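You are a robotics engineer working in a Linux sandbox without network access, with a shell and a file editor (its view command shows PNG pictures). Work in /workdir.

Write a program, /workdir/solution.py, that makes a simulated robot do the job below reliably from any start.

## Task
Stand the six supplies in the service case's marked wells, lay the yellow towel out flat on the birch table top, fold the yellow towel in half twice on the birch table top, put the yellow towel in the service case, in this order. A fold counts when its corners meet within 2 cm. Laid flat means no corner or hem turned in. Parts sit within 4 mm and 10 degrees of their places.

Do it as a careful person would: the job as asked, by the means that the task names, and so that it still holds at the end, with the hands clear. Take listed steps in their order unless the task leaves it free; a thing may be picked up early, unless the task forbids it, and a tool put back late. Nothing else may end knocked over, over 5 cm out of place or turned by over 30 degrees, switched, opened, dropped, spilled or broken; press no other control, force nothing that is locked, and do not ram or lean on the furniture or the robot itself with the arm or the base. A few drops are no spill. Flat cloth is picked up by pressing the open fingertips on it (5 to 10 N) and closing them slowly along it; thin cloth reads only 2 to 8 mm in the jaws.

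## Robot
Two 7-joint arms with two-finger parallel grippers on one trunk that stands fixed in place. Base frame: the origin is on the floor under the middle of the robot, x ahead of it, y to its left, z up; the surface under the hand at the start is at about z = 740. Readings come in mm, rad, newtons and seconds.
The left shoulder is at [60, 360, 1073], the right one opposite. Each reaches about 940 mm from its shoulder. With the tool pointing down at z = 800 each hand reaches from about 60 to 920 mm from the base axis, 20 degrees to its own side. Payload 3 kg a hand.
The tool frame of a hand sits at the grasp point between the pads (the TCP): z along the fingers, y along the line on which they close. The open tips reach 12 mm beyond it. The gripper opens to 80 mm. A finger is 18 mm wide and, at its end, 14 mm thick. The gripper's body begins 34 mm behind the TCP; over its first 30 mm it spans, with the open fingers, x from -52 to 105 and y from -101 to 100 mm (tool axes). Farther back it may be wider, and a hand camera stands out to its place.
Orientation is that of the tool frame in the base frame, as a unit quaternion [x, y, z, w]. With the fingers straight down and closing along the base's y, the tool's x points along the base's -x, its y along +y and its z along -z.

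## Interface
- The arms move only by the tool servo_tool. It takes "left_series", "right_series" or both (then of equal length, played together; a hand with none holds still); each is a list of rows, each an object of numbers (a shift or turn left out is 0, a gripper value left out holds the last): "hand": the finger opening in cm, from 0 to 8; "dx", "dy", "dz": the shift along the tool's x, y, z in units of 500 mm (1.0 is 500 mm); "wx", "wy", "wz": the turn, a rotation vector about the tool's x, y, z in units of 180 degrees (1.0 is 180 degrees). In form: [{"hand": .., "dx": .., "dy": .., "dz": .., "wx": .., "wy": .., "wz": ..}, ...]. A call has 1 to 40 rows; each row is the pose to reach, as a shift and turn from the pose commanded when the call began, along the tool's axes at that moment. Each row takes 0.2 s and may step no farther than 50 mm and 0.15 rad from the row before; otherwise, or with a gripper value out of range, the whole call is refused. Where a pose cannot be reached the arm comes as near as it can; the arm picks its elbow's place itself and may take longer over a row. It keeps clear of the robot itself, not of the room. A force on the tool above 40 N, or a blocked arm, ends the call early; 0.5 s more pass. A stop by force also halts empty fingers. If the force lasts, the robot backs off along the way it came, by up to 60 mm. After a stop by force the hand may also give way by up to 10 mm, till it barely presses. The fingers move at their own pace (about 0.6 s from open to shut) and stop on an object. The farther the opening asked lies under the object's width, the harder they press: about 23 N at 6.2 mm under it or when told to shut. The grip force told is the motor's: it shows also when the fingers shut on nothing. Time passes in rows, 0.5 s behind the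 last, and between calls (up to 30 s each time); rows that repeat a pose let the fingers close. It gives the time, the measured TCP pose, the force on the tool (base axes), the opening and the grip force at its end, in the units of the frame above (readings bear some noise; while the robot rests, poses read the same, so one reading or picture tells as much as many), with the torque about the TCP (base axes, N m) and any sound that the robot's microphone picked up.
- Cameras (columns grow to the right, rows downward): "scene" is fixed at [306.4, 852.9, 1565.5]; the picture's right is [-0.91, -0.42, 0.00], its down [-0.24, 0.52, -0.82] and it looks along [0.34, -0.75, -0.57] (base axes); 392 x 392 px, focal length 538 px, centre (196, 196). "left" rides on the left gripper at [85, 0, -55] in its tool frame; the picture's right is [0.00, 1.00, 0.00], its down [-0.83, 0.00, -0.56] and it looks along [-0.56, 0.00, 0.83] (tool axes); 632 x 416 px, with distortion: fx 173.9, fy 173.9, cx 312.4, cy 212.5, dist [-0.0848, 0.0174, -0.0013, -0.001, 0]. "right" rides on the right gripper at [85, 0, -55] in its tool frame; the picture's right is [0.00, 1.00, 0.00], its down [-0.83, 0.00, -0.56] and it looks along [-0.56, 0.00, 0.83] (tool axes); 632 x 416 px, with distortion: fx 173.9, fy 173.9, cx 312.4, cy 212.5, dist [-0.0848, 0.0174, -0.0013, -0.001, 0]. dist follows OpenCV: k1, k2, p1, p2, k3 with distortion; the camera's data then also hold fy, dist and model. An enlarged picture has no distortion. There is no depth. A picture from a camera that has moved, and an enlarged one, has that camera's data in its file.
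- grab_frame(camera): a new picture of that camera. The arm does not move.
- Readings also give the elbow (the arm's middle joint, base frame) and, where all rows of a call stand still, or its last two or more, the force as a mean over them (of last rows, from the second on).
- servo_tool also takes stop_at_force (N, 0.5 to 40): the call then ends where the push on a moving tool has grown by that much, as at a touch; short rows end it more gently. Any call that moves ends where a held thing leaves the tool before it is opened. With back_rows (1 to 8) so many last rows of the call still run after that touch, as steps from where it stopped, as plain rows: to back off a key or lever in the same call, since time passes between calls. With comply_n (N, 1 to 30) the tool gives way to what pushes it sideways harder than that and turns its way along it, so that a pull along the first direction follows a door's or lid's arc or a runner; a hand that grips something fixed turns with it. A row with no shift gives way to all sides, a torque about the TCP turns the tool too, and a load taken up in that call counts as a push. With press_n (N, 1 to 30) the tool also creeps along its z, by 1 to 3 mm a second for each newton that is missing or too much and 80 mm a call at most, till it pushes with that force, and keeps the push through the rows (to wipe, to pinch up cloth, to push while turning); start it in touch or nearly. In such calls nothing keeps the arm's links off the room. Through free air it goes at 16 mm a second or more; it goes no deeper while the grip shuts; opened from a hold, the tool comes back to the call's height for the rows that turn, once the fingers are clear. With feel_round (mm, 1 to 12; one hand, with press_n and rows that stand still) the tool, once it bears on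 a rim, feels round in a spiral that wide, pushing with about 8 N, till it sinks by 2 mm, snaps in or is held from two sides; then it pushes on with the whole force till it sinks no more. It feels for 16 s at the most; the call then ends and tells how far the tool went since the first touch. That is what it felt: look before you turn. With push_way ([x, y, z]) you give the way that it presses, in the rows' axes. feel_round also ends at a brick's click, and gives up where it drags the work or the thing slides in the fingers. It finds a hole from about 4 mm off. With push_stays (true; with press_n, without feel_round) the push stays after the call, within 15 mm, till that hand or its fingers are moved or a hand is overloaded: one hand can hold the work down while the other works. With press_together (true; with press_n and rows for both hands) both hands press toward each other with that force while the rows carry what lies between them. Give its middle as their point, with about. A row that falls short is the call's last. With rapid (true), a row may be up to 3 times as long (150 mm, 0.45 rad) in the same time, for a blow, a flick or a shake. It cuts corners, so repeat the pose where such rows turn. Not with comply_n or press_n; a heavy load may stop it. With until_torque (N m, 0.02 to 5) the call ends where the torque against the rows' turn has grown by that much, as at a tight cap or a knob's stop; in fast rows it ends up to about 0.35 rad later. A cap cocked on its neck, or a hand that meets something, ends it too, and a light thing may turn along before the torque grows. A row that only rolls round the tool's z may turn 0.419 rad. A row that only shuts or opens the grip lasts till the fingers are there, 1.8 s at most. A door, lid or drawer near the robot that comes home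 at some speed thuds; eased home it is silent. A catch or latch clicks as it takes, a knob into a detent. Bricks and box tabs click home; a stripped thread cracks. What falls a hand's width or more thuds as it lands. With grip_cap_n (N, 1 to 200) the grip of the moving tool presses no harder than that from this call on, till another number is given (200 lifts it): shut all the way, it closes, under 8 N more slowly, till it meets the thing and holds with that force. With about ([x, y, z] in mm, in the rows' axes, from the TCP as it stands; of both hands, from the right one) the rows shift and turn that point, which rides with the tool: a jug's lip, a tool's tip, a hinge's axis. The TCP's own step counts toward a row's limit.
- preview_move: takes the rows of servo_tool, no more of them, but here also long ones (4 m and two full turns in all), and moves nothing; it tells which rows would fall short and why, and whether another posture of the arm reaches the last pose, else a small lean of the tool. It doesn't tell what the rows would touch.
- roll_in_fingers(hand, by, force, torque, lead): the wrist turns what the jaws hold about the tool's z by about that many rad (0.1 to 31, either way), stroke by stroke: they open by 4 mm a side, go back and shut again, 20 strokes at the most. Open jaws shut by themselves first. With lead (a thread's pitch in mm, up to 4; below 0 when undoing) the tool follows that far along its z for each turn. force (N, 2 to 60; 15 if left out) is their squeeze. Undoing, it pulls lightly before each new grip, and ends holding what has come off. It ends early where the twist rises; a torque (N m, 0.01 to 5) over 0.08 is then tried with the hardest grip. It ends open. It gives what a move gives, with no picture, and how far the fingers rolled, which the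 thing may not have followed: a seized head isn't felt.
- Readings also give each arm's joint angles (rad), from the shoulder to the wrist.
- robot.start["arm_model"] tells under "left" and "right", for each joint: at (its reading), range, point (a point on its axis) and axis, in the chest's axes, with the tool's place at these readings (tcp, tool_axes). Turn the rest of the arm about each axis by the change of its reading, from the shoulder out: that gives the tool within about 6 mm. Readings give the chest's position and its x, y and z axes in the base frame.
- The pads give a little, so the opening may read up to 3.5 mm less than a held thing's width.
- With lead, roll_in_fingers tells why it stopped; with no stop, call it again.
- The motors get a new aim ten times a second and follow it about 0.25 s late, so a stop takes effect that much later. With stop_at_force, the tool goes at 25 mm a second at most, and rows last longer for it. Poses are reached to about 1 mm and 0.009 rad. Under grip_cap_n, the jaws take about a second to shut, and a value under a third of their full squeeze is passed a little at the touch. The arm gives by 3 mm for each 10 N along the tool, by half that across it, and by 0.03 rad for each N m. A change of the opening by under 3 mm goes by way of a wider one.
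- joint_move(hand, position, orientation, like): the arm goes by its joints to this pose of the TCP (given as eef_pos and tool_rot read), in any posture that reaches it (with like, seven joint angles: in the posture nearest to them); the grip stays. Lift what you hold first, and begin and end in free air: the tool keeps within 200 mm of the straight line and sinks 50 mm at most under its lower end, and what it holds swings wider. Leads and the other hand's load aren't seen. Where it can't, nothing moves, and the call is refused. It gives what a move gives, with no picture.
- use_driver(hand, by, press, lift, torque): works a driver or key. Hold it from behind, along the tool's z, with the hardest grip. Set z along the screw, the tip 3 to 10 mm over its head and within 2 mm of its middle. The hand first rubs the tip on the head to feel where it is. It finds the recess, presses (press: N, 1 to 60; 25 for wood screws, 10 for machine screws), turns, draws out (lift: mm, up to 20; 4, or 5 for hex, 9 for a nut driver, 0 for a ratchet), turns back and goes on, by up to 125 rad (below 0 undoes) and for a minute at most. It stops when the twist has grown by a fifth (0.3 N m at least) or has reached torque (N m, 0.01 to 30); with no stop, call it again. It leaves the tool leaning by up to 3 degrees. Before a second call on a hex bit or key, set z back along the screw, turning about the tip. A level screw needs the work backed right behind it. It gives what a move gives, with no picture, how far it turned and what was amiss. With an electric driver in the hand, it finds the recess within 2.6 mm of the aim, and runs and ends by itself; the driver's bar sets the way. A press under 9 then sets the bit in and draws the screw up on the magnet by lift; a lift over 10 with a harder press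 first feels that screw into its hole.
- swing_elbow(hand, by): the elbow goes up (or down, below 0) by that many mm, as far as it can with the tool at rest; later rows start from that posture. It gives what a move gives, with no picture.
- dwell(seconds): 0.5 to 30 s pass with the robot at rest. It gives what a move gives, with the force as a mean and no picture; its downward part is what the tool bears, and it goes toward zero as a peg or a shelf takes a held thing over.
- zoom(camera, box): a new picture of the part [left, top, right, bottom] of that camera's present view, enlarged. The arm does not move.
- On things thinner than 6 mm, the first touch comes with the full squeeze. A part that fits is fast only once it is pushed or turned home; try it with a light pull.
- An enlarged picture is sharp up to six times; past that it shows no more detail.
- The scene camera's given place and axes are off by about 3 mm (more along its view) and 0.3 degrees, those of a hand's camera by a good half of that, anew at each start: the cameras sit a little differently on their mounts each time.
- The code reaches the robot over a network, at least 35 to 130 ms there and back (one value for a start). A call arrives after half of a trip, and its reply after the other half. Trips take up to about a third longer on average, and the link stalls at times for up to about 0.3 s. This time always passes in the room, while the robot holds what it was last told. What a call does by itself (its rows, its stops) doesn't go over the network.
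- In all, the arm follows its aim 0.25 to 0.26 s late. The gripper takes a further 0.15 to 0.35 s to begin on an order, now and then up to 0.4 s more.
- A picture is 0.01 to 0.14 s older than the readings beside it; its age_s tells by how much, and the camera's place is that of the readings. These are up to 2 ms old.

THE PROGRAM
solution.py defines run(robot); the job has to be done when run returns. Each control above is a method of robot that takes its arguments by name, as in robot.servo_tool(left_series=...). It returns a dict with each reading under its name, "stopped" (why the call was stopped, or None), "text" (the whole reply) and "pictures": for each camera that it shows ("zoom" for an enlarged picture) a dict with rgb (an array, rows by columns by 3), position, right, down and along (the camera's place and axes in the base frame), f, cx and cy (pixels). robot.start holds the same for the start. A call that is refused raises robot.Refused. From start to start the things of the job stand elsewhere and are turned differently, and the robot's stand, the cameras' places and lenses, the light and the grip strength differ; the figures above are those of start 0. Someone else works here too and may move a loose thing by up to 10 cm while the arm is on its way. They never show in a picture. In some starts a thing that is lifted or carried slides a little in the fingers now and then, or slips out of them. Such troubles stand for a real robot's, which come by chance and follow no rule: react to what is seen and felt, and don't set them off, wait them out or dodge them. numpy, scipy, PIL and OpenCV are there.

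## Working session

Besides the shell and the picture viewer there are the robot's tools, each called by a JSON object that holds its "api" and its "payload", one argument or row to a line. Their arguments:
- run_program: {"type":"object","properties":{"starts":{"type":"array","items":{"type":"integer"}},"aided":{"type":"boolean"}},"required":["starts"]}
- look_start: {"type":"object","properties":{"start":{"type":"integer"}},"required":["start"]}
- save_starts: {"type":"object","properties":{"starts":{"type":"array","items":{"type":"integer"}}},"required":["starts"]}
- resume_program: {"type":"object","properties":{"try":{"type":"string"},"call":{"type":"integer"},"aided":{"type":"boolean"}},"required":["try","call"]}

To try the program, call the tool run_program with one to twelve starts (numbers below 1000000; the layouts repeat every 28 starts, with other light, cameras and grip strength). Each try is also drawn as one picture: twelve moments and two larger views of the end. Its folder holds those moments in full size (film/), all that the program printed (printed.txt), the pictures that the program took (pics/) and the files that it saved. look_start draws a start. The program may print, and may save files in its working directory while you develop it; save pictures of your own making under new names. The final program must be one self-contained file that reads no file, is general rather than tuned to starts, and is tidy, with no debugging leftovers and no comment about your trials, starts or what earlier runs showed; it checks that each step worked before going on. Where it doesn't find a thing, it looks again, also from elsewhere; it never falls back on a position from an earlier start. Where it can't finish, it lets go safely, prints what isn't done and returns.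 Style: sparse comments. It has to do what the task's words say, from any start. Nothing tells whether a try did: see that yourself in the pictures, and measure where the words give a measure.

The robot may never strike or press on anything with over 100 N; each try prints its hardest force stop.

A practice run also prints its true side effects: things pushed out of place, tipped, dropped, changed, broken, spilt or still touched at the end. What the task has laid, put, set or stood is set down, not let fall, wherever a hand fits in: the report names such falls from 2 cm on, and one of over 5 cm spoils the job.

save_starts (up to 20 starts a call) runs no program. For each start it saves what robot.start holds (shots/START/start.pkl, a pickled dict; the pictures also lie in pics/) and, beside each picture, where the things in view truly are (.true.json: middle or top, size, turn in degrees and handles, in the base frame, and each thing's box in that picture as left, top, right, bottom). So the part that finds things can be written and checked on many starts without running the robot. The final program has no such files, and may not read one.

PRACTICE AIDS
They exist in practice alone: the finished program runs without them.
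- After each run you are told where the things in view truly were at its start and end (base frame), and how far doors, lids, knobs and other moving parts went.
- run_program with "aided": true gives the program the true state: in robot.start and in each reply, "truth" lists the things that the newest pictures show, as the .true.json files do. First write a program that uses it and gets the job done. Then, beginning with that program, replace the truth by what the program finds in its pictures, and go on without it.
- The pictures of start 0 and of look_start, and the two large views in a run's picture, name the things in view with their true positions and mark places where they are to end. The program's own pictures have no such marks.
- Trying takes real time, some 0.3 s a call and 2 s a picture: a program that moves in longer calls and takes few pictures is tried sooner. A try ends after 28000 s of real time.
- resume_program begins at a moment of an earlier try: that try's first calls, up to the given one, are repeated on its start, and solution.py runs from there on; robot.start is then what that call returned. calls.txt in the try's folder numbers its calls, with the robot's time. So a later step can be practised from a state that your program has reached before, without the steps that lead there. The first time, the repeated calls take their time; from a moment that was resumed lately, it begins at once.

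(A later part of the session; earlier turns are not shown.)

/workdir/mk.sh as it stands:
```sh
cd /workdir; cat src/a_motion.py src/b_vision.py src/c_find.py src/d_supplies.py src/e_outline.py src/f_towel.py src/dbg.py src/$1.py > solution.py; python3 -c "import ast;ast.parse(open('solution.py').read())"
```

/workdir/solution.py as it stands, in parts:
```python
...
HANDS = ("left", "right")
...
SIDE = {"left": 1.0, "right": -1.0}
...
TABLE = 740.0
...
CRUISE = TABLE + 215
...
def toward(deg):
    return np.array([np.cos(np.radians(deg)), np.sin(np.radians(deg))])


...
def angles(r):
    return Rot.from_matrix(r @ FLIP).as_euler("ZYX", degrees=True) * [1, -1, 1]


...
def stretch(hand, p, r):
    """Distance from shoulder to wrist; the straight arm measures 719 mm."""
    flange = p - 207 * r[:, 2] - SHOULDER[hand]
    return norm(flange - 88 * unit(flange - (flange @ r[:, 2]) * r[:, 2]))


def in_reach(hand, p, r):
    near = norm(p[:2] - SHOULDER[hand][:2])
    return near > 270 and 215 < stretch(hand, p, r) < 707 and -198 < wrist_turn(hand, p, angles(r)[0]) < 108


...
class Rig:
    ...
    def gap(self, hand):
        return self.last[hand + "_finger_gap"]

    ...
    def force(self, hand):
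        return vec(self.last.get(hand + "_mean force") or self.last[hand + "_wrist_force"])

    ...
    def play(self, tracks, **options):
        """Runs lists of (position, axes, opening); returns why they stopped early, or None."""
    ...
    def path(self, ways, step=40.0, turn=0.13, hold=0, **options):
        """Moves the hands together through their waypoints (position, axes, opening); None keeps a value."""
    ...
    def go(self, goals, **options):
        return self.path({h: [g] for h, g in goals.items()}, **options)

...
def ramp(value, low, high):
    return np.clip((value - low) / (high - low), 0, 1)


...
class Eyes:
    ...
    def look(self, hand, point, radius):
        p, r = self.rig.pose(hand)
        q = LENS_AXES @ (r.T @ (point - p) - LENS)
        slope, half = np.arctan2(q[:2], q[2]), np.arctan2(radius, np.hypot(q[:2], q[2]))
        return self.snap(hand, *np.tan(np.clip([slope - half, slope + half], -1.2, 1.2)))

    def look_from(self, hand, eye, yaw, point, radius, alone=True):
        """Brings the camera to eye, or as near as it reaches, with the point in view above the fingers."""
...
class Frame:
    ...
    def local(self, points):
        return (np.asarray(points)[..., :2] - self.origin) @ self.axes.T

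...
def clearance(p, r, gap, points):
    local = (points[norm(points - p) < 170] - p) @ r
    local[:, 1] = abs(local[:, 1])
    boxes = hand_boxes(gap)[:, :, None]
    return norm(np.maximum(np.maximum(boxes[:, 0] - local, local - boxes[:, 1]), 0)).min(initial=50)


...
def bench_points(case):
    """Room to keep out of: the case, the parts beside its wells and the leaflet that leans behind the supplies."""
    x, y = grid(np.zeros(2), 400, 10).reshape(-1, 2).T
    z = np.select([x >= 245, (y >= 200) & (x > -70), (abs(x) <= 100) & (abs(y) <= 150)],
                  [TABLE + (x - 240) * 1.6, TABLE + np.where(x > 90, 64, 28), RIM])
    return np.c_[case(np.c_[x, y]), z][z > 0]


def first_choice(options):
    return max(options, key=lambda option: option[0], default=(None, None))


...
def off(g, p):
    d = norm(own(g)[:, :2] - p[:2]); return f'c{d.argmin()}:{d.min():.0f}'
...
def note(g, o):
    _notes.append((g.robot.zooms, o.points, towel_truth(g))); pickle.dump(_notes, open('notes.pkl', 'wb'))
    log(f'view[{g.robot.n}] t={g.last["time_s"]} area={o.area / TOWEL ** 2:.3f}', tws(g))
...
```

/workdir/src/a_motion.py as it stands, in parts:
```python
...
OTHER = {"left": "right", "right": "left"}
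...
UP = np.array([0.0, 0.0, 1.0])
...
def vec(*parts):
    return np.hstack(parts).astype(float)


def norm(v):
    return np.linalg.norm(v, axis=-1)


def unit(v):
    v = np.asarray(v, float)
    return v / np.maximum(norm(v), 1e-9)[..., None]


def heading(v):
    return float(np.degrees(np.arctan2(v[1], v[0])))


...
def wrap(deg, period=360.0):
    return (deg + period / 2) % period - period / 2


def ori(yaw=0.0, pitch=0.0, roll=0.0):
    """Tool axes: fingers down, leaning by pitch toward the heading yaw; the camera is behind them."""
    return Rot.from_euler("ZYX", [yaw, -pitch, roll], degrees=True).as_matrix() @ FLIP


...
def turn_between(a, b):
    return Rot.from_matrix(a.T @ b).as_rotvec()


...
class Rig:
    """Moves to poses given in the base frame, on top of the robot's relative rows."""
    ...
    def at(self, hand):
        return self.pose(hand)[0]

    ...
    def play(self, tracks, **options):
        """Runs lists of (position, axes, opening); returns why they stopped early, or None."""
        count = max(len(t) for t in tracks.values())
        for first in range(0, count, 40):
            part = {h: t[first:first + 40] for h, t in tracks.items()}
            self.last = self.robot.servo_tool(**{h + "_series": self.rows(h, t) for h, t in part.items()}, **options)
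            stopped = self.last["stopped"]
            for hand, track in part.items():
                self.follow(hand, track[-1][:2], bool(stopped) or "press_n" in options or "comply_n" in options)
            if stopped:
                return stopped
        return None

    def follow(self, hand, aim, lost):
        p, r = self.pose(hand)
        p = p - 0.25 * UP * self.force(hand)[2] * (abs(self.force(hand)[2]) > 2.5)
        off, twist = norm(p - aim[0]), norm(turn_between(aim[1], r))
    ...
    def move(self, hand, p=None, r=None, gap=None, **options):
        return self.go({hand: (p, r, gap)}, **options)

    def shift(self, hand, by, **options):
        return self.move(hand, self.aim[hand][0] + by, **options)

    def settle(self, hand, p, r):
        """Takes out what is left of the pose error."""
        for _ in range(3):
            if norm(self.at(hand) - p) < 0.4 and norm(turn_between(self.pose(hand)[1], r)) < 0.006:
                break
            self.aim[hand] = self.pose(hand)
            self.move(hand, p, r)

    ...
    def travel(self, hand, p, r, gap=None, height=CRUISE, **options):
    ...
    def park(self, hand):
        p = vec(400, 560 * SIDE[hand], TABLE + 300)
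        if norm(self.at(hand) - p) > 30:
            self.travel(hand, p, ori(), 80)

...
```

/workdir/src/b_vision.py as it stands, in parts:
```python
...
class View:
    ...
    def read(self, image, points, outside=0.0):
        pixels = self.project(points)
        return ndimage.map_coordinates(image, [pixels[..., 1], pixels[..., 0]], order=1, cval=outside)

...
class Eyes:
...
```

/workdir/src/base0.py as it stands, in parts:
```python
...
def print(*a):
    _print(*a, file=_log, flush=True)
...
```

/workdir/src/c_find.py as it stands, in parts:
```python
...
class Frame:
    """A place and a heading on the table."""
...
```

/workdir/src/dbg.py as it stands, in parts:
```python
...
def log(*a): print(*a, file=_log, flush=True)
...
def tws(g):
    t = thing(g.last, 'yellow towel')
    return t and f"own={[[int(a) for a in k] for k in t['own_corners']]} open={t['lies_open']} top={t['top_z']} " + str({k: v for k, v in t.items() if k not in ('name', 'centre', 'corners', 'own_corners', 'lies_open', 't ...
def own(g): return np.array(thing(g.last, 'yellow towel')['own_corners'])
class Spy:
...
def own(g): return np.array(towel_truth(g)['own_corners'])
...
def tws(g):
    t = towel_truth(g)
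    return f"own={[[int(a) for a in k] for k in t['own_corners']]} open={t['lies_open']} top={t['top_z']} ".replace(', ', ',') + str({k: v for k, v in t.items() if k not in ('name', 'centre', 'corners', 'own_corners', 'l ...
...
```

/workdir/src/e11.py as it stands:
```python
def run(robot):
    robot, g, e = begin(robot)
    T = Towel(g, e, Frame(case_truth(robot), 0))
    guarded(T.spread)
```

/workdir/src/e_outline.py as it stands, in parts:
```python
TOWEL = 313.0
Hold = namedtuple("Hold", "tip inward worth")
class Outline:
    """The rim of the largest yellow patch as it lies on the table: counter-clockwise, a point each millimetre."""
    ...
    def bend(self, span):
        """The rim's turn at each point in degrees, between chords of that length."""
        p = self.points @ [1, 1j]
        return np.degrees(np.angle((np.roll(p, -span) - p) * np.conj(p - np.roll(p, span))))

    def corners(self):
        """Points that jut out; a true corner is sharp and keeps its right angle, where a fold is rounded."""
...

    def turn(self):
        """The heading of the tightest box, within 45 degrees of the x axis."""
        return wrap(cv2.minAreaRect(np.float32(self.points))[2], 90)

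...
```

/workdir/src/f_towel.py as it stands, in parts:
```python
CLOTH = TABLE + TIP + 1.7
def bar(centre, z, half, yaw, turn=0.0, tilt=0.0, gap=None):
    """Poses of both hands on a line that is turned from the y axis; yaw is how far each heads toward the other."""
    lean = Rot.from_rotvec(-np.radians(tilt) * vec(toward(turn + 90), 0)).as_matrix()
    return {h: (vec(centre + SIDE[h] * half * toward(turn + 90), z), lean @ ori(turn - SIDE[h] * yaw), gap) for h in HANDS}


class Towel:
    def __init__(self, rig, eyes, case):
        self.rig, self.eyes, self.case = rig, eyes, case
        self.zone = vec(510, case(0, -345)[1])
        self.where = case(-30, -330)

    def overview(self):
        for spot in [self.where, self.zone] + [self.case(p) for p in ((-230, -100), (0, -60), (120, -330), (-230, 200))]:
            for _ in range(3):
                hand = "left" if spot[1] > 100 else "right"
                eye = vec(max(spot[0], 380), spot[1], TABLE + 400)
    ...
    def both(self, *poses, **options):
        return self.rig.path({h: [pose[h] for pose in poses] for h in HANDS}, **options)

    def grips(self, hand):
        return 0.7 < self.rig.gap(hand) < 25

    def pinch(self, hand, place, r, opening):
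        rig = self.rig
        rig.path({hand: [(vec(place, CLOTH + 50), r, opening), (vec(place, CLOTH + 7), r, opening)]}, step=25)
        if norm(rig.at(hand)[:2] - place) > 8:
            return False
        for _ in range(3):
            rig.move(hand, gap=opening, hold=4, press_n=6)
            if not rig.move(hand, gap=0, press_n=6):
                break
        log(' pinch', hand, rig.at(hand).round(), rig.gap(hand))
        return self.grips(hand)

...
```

View /workdir/v/a.png

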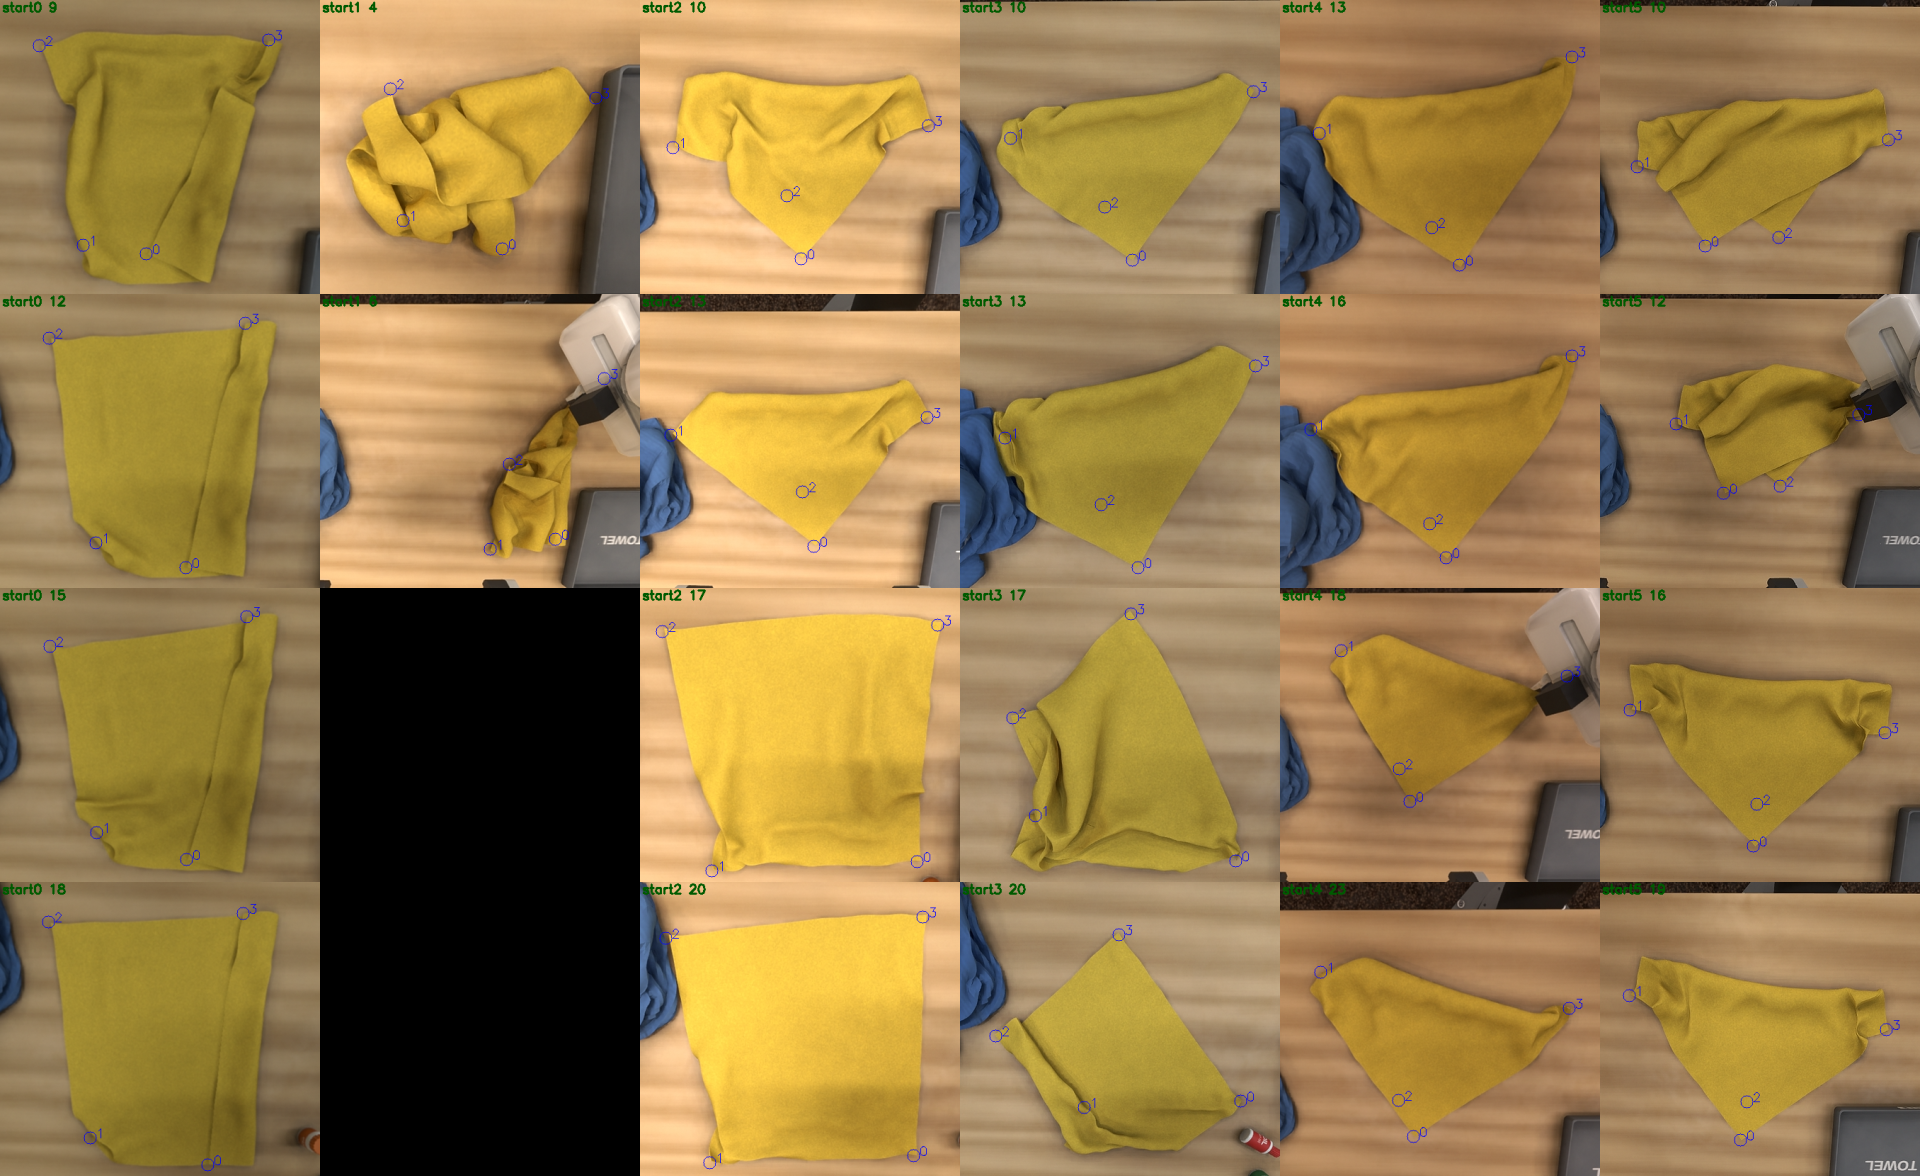

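```bash
cd /workdir
python3 - <<'EOF'
s=open('src/a_motion.py').read()
s=s.replace("""            if stopped:
                return stopped
        return None
""","""            if stopped:
                return stopped
            if any(norm(self.aim[h][0] - t[-1][0]) > 9 or norm(turn_between(self.aim[h][1], t[-1][1])) > 0.019
                   for h, t in part.items()):
                break
        return None
""")
open('src/a_motion.py','w').write(s)
EOF
cat > src/e12.py <<'EOF'
def run(robot):
    robot = Spy(robot); g = Rig(robot); e = Eyes(g)
    T = Towel(g, e, Frame((621, 140), 0))
    log(tws(g))
    for i, h, z in ((2, 'right', 756.2), (1, 'right', 756.2), (1, 'right', 755.4), (0, 'left', 755.8)):
        K = own(g)[:, :2]; d = unit(K[i] - K[i - 2]); r = ori(wrap(heading(d), 180))
        g.park(OTHER[h]); a, b = vec(K[i] - 70 * d, z), vec(K[i] + 25 * d, z)
        g.travel(h, a + 20 * UP, r, 12); g.move(h, a, r, step=10); z0 = g.at(h)[2]; g.settle(h, a, r); z1 = g.at(h)[2]
        g.move(h, b, r, step=6); z2 = g.at(h)[2]; g.shift(h, 30 * UP)
        log(i, z, z0, z1, z2, tws(g))
    g.travel('left', vec(400, 200, 955), ori(-45))
    for y in (25, -175, -275):
        g.travel('right', vec(620, y, 800), ori(195), 56)
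        g.travel('left', vec(375, y, 800), ori(-45), 56); log(y, g.at('left'), g.at('right'))
        c = vec(497, y); zone = vec(400, y - 130)
        T.both(*[bar(c + t * (zone - c), z, 112, 90, (1 - t) * 90) for t, z in ((0, 900), (.5, 1020), (1, 1074))]); log(g.at('left'), g.at('right'))
        g.park('left')
EOF
sh mk.sh e12
```

```text
(no output)
```

{"api": "resume_program", "payload": {
  "try": "044_start2",
  "call": 80,
  "aided": true
}}

```text
start 2: the program ran to its end; ended at 297 s after 54 calls; force stops 0; side effects: none; picture: runs/045_start2/film.png
truly, at the start (base frame, mm): air duster can middle [805.0, 205.0, 789.0], turned -64.0 degrees; screen cleaner bottle middle [754.0, 69.0, 781.0], turned 169.0 degrees; foam swab tube middle [799.0, 270.0, 782.0], turned -26.0 degrees; thermal paste jar middle [711.0, -44.0, 763.0], turned -108.0 degrees; fan oil bottle middle [814.0, 135.0, 773.0], turned -86.0 degrees; solder coil tube middle [792.0, 16.0, 776.0], turned -65.0 degrees; yellow towel middle [572.0, -133.0, 759.0], its own corners [[688.0, -130.0, 744.0], [641.0, -169.0, 741.0], [538.0, -218.0, 741.0], [514.0, -4.0, 741.0]], 29% lying open; birch table top top [661.0, 65.0, 740.0], turned 90.0 degrees; service case top [621.0, 97.0, 747.0], turned 90.0 degrees; tube shield middle [739.0, 355.0, 771.0], turned -90.0 degrees; service case middle [621.0, 140.0, 756.0], turned -90.0 degrees; fuse cap middle [683.0, 355.0, 753.0], turned -90.0 degrees; amplifier knob middle [627.0, 355.0, 749.0], turned -110.0 degrees; amplifier knob middle [571.0, 355.0, 749.0], turned -65.0 degrees; tube shield middle [795.0, 355.0, 771.0], turned -90.0 degrees; amplifier knob middle [627.0, 415.0, 749.0], turned -30.0 degrees
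truly, at the end (base frame, mm): air duster can middle [805.0, 205.0, 789.0], turned -64.0 degrees; screen cleaner bottle middle [754.0, 69.0, 781.0], turned 169.0 degrees; foam swab tube middle [799.0, 270.0, 782.0], turned -26.0 degrees; thermal paste jar middle [711.0, -44.0, 763.0], turned -108.0 degrees; fan oil bottle middle [814.0, 135.0, 773.0], turned -86.0 degrees; solder coil tube middle [792.0, 16.0, 776.0], turned -65.0 degrees; yellow towel middle [648.0, -328.0, 744.0], its own corners [[782.0, -165.0, 746.0], [794.0, -465.0, 749.0], [504.0, -435.0, 746.0], [477.0, -196.0, 742.0]], 84% lying open; birch table top top [661.0, 65.0, 740.0], turned 90.0 degrees; service case top [621.0, 97.0, 747.0], turned 90.0 degrees; blue t-shirt middle [506.0, -554.0, 781.0], its own corners (two of the hem, then the upper outer ends) [[370.0, -510.0, 742.0], [506.0, -536.0, 741.0], [420.0, -630.0, 743.0], [436.0, -475.0, 741.0]], the middle of its top edge [645.0, -562.0, 749.0], 13% lying open; tube amplifier chassis middle [641.0, 615.0, 799.0], turned -90.0 degrees; amplifier knob middle [571.0, 415.0, 749.0], turned -130.0 degrees; amplifier knob middle [571.0, 355.0, 749.0], turned -65.0 degrees; amplifier knob middle [627.0, 415.0, 749.0], turned -30.0 degrees; amplifier knob middle [627.0, 355.0, 749.0], turned -110.0 degrees; amplifier knob middle [683.0, 415.0, 749.0], turned -80.0 degrees
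```

```bash
cd /workdir; cat runs/045*/log.txt | sed 's/hand out of reach, approached as far as the arm can//' | cut -c1-200
```

```text
own=[[673,-60,744],[680,-338,760],[393,-375,747],[385,-60,741]] open=0.88 top=766.0 
2 756.2 757.0 756.4 756.2 own=[[673,-60,744],[680,-338,760],[393,-375,747],[385,-60,741]] open=0.88 top=766.0 
1 756.2 757.1 756.1 756.5 own=[[727,-106,746],[732,-406,744],[445,-430,747],[424,-120,743]] open=0.91 top=762.0 
1 755.4 755.3 755.7 755.7 own=[[782,-165,746],[794,-465,749],[504,-435,746],[477,-196,742]] open=0.84 top=763.0 
   [23] left : row 22 (row 22: the arm is stretched; short by 6.0 mm and 0.0 rad)
   REFUSED joint_move it found no way there; nothing moved
   [24] left : row 1 (row 1: the arm is stretched; short by 24.0 mm and 0.017 rad)
   [25] left : row 2 (row 2: the arm is stretched; short by 11.0 mm and 0.0 rad)
   [26] left : row 1 (row 1: the arm is stretched; short by 31.0 mm and 0.017 rad)
   [27] left : row 1 (row 1: the arm is stretched; short by 30.0 mm and 0.017 rad)
   [28] left : row 1 (row 1: the arm is stretched; short by 30.0 mm and 0.017 rad)
   [29] left : row 2 (row 2: the arm is stretched; short by 7.0 mm and 0.0 rad)
0 755.8 948.1 926.4 922.2 own=[[782,-165,746],[794,-465,749],[504,-435,746],[477,-196,742]] open=0.84 top=763.0 
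   [31] left : row 1 (row 1: the arm is stretched; short by 4.0 mm and 0.0 rad)
   [35] left : row 5 (row 5: the arm would meet the other arm; short by 15.0 mm and 0.0 rad)
   REFUSED joint_move it found no way there; nothing moved
   [36] left : row 1 (row 1: the arm would meet the other arm; short by 32.0 mm and 0.0 rad)
25 [394.5  98.7 952.2] [619.9  26.2 798.8]
   [37] left : row 1 (row 1: the arm would meet the other arm; short by 7.0 mm and 0.07 rad)
[394.1  94.  949.2] [617.7  26.8 813.1]
   [41] left : row 19 (row 19: the arm would meet the other arm; short by 13.0 mm and 0.017 rad)
   REFUSED joint_move it found no way there; nothing moved
   [42] left : row 1 (row 1: the arm would meet the other arm; short by 36.0 mm and 0.017 rad)
-175 [439.8 -62.9 968.2] [ 618.1 -175.2  801.3]
   [43] left : row 1 (row 1: the arm would meet the other arm; short by 13.0 mm and 0.07 rad)
[436.  -70.8 962.8] [ 617.3 -175.6  816.8]
-275 [ 373.8 -275.   802.6] [ 617.8 -274.9  800.3]
   [49] left : row 8 (row 8: the arm would meet the other arm; short by 10.0 mm and 0.07 rad)
[ 384.4 -274.6  908.7] [ 594.7 -297.   915.8]
```

```bash
cd /workdir
python3 - <<'EOF'
s=open('src/e_outline.py').read()
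s=s[:s.index("    def turn(self)")]+'''    def polygon(self):
        """Indices of the three or four rim points that span the most area, counter-clockwise."""
        marks = np.unique((self.points @ toward(np.arange(0, 360, 15))).argmax(0))
        best = np.array(max(itertools.combinations(marks, min(4, len(marks))),
                            key=lambda four: cv2.contourArea(np.float32(self.points[list(four)]))))
        sides = unit(np.roll(self.points[best], -1, 0) - self.points[best])
        return best[(sides * np.roll(sides, 1, 0)).sum(1) < 0.85]

    def vertices(self):
        """The polygon's points; their worth tells how well the rim there shows a flat, square corner."""
        marks, near, wide = self.polygon(), ndimage.maximum_filter1d(self.bend(12), 7, mode="wrap"), self.bend(35)
        tips = self.points[marks]
        inward = unit(unit(np.roll(tips, 1, 0) - tips) + unit(np.roll(tips, -1, 0) - tips))
        worth = 1 - np.maximum(abs(near[marks] - 86) / 44, abs(wide[marks] - 88) / 32)
        return [Hold(*parts) for parts in zip(tips, inward, worth)]

    def dents(self):
        """Where a side falls back from the line between its corners."""
        marks = self.polygon()
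        for first, last in zip(marks, np.roll(marks, -1)):
            side = np.roll(self.points, -first, 0)[:(last - first) % len(self.points)]
            inward = toward(heading(side[-1] - side[0]) + 90)
            depth = (side - side[0]) @ inward
            if depth.max() > 15:
                yield Hold(side[depth.argmax()], inward, 0.0)


'''
open('src/e_outline.py','w').write(s)
s=open('src/f_towel.py').read()
s=s.replace("        self.where = case(-30, -330)\n","        self.where = case(-30, -330)\n        self.bench = bench_points(case)\n        self.swing = dict.fromkeys(HANDS, 0)\n        self.lead = None\n        self.dice = np.random.default_rng(0)\n")
s=s[:s.index("    def pinch(")]+'''    def press(self, hands, force, gap=None, hold=0):
        down = (-UP @ self.rig.aim[hands[0]][1]).tolist()
        options = {"push_way": down} if len(hands) == 1 and down[2] < 0.99 else {}
        return self.rig.go({h: (None, None, gap) for h in hands}, hold=hold, press_n=force, **options)

    def pinch(self, hand, p, r, opening):
        rig = self.rig
        rig.path({hand: [(p + 50 * UP, r, opening), (p + 7 * UP, r, opening)]}, step=25)
        if norm(rig.at(hand) - p - 7 * UP) > 8:
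            return False
        for _ in range(3):
            self.press([hand], 6, opening, hold=4)
            if not self.press([hand], 6, 0):
                break
        log(' pinch', hand, angles(r).round(), rig.at(hand).round(), rig.gap(hand))
        return self.grips(hand)

    def fits(self, hand, p, r, gap):
        return in_reach(hand, p, r) and in_reach(hand, p + 110 * UP, r) and clearance(p, r, gap, self.bench) > 3

    def hover(self, hand, p, r, gap):
        """Goes to a pose over the towel, staying low if the hand is there already."""
        low = self.case.local(self.rig.at(hand))[1] < -150
        self.rig.travel(hand, p, r, gap, height=CLOTH + (100 if low or stretch(hand, vec(p[:2], CRUISE), r) > 707 else 200))

    def corner_pose(self, hand, hold):
        """Where and how a hand can pinch behind a corner, and how far it is swung from the corner's line; or None."""
        options = itertools.product((36, 46, 58), (0, 22, -22, 45, -45), (0, 10, -10, 19, -20, -30))
        for depth, swing, lean in sorted(options, key=lambda o: 4 * o[0] + abs(o[1]) + abs(o[2])):
            line = heading(hold.inward)
            p = vec(hold.tip + depth * hold.inward - 17 * np.sin(np.radians(2 * swing)) * toward(line + 90), CLOTH + abs(lean) / 9)
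            if self.fits(hand, p, ori(line + swing, lean), 56):
                return p, ori(line + swing, lean), swing
        return None

    def take(self, hand, hold):
        """Looks at a corner again from close by and pinches it."""
        pose = self.corner_pose(hand, hold)
        for _ in range(2):
            self.hover(hand, pose[0] + 110 * UP, pose[1], 80)
            outline = Outline(self.eyes.look(hand, vec(hold.tip, TABLE), 110))
            outline.points = outline.points[norm(outline.points - hold.tip) < 70]
            if len(outline.points) < 20:
                break
            hold = outline.farthest(-hold.inward)
            log('  seen', hold.tip.round(), off(self.rig, hold.tip))
            pose = self.corner_pose(hand, hold)
            if not pose:
                break
            self.swing[hand] = pose[2]
            if self.pinch(hand, *pose[:2], 56):
                return True
        return False

    def release(self, opening):
        rig = self.rig
        low = [h for h in HANDS if rig.at(h)[2] < CLOTH + 100]
        if low:
            rig.go({h: (None, None, opening) for h in low}, hold=1)
            rig.go({h: (rig.aim[h][0] + 50 * UP, None, None) for h in low}, step=20)

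    def best_hold(self, hand, outline, outward, allowed=lambda hold: True):
        holds = [c for c in outline.corners() if allowed(c) and self.corner_pose(hand, c)]
        return max(holds, key=lambda c: 2 * c.worth + c.tip @ outward / 80 + self.dice.normal(0, 0.1), default=None)

    def fetch(self, outline):
        """Drags the towel to where both hands reach it."""
        goal = self.zone + [-90, 30]
        for hand in HANDS[::-1]:
            hold = self.best_hold(hand, outline, unit(goal - outline.middle))
            if hold:
                self.rig.park(OTHER[hand])
                if self.take(hand, hold):
                    self.rig.path({hand: [(vec(self.rig.at(hand)[:2], CLOTH + 90), None, None),
                                          (vec(goal + 0.3 * (hold.tip - outline.middle), CLOTH + 12), None, None)]}, step=20)
                return

    def take_heap(self, outline):
        """The left hand draws a corner out of the heap, and the right one takes the next that shows."""
        rig, station = self.rig, self.zone + [-110, 150]
        hold = self.best_hold("left", outline, toward(125), lambda c: c.inward @ toward(125) < 0.2)
        if not hold or outline.middle[1] > station[1] + 30:
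            return self.fetch(outline)
        rig.park("right")
        if not self.take("left", hold):
            return None
        rig.path({"left": [(vec(rig.at("left")[:2], CLOTH + 110), None, None),
                           (vec(station, CLOTH + 15), ori(self.swing["left"] / 2 - 70), None)]}, step=20)
        spot = station + [90, -190]
        outline = Outline(self.eyes.look_from("right", vec(spot - [0, 90], TABLE + 380), 0, vec(spot, TABLE), 200, alone=False))
        note(rig, outline)
        hold = self.best_hold("right", outline, toward(-150), lambda c: norm(c.tip - station) > 165 and c.tip[1] < station[1] - 130)
        return -1 if hold and self.grips("left") and self.take("right", hold) else None

    def take_hem(self, outline):
        """Takes the ends of the side that is most like a whole hem; corners that have trailed are the surest."""
        corners, options = outline.vertices(), []
        for a, b in zip(corners, corners[1:] + corners[:1]):
            trust = sum(1.0 if self.lead and abs(c.tip[0] - self.lead) > 140 else 0.45 for c in (a, b))
            for way, holds in ((-1, {"left": a, "right": b}), (1, {"left": b, "right": a})):
                turn = wrap(heading(holds["left"].tip - holds["right"].tip) - 90)
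                if -108 < turn < 55 and 215 < norm(a.tip - b.tip) < 350 and all(self.corner_pose(h, holds[h]) for h in HANDS):
                    options.append((trust - abs(norm(a.tip - b.tip) - TOWEL) / 60 + self.dice.normal(0, 0.05), (holds, way, turn)))
        if not options:
            return self.take_heap(outline)
        holds, way, turn = first_choice(options)[1]
        log(' hem', way, round(turn), round(norm(holds['left'].tip - holds['right'].tip)), [(round(float(o[0]), 1), round(o[1][2])) for o in options])
        order = HANDS if turn > 15 else HANDS[::-1]
        self.rig.park(order[1])
        return way if all(self.take(h, holds[h]) for h in order) else None

    def lay(self, way):
        """Lifts the towel, draws the held hem taut and trails it toward the robot (-1) or in over the table's edge (1)."""
        rig, top, home = self.rig, CLOTH + 320, vec(410, self.zone[1])
        line = rig.at("left") - rig.at("right")
        centre, turn = (rig.at("left") + rig.at("right"))[:2] / 2, wrap(heading(line) - 90)
        half = np.clip(norm(line) / 2, 88, 105)
        rig.go({h: (vec(rig.at(h)[:2], CLOTH + 70), None, None) for h in HANDS}, step=20)
        self.both(*[bar(centre + t * (home - centre), CLOTH + 70 + 250 * t * t, half, 90, (1 - t) * turn) for t in (0.3, 0.6, 1)],
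                  step=30, hold=3)
        self.both(bar(home, top, 150, 90), step=1.5, stop_at_force=3)
        half = max(norm(rig.at("left") - rig.at("right")) / 2 - 3, 88)
        log(' taut', round(2 * half + 6), rig.gap('left'), rig.gap('right'))

        def pose(x, z, tilt):
            yaws = {h: 90 + ramp(half, 95, 125) * np.clip(40 * way - SIDE[h] * self.swing[h], -55, 55) for h in HANDS}
            return {h: bar(vec(x, home[1]), z, half, yaws[h], 0, tilt)[h] for h in HANDS}

        def farthest(limit, z, tilt):
            return next((x for x in range(limit, 400, -10) if all(in_reach(h, *p[:2]) for h, p in pose(x, z, tilt).items())), 400)

        if way < 0:
            end = 375
            course = [(farthest(780, top, 35), top, 35)]
        else:
            edge, end = self.case(-375, 0)[0], farthest(650, CLOTH, 0)
            course = [(edge - 32, top, -35), (edge - 32, top - 130, -35), (edge + 130, top - 150, -25)]
        self.both(pose(*course[0]), step=20, hold=4)
        self.both(*[pose(*c) for c in course[1:]], pose(end - 12 * way, CLOTH + 14, 0), step=18)
        self.both(pose(end, CLOTH + 2, 0), step=18)
        self.press(HANDS, 3, hold=3)
        self.press(HANDS, 3, 62)
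        self.lead, self.where = end, vec(end - 130 * way, home[1])

    def smooth(self, tip, inward):
        """One fingertip pins the cloth while the other sweeps outward from it, which turns out a curled corner or hem."""
        rig, pin = self.rig, tip + 70 * inward
        for span, lean, hand, flip in itertools.product((80, 68, 56), (0, -15, 15, -28), HANDS[::-1], (1, -1)):
            r = ori(heading(inward) - 90 * flip, lean, -1.2 * flip)
            stroke = [(vec(pin - (gap / 2 + 7) * inward, CLOTH + abs(lean) / 9), r, gap) for gap in range(8, span + 1, 6)]
            if all(self.fits(hand, *pose) for pose in (stroke[0], stroke[-1])):
                rig.park(OTHER[hand])
                self.hover(hand, stroke[0][0] + 25 * UP, r, 8)
                rig.move(hand, stroke[0][0] + 3 * UP, r, step=12)
                self.press([hand], 5, hold=3)
                sunk = (rig.aim[hand][0] - stroke[0][0])[2]
                rig.play({hand: [(p + (sunk + 0.008 * gap) * UP, r, gap) for p, r, gap in stroke + stroke[-1:] * 2]})
                log('  smooth', hand, lean, span, off(rig, tip), round(sunk, 1), rig.force(hand), rig.last[hand + '_moment'])
                rig.shift(hand, 30 * UP, step=15)
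                return

    def spread(self):
        smoothed = 0
        for _ in range(ROUNDS):
            outline = self.overview()
            share, corners = outline.area / TOWEL ** 2, outline.vertices()
            faults = [c for c in corners if c.worth < 0.5] + list(outline.dents())
            log('  worth', [(off(self.rig, c.tip), round(float(c.worth), 1)) for c in corners], len(faults))
            if share > 0.945 and not faults:
                return outline
            if share > 0.84 and faults and smoothed < 2:
                for tip, inward, _ in faults:
                    for fan in (0,) if smoothed == 0 else (20, -20):
                        self.smooth(tip + 70 * (inward - toward(heading(inward) + fan)), toward(heading(inward) + fan))
                smoothed += 1
                continue
            smoothed = 0
            way = self.take_heap(outline) if share < 0.42 else self.take_hem(outline)
            if way:
                self.lay(way)
            self.release(62)
        self.overview()


'''
open('src/f_towel.py','w').write(s)
EOF
sed -i '1i ROUNDS = 5' src/e11.py; sh mk.sh e11; python3 - <<'EOF'
from solution import *
for flip in (1,-1):
    inward=toward(30); r=ori(heading(inward)-90*flip,0,-1.2*flip)
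    y=r[:,1]*np.sign(r[:2,1]@inward); print('pin finger dz',y[2]*40)
EOF
cat > tl2.sh <<'EOF'
sh /workdir/tl.sh | sed 's/own=.*open/open/; s/hand out of reach, approached as far as the arm can//; s/  */ /g' | awk '{k=($1=="seen"||$1=="pinch"||$1=="taut"||$1=="worth"); printf "%s%s", (k?" |":"\n"), ($1=="seen"? $NF : $1=="pinch"? $2" "$NF : $0)}' | tr -d "'"
EOF
```

```text
pin finger dz -0.8376967953342783
pin finger dz -0.8376967953342782
```

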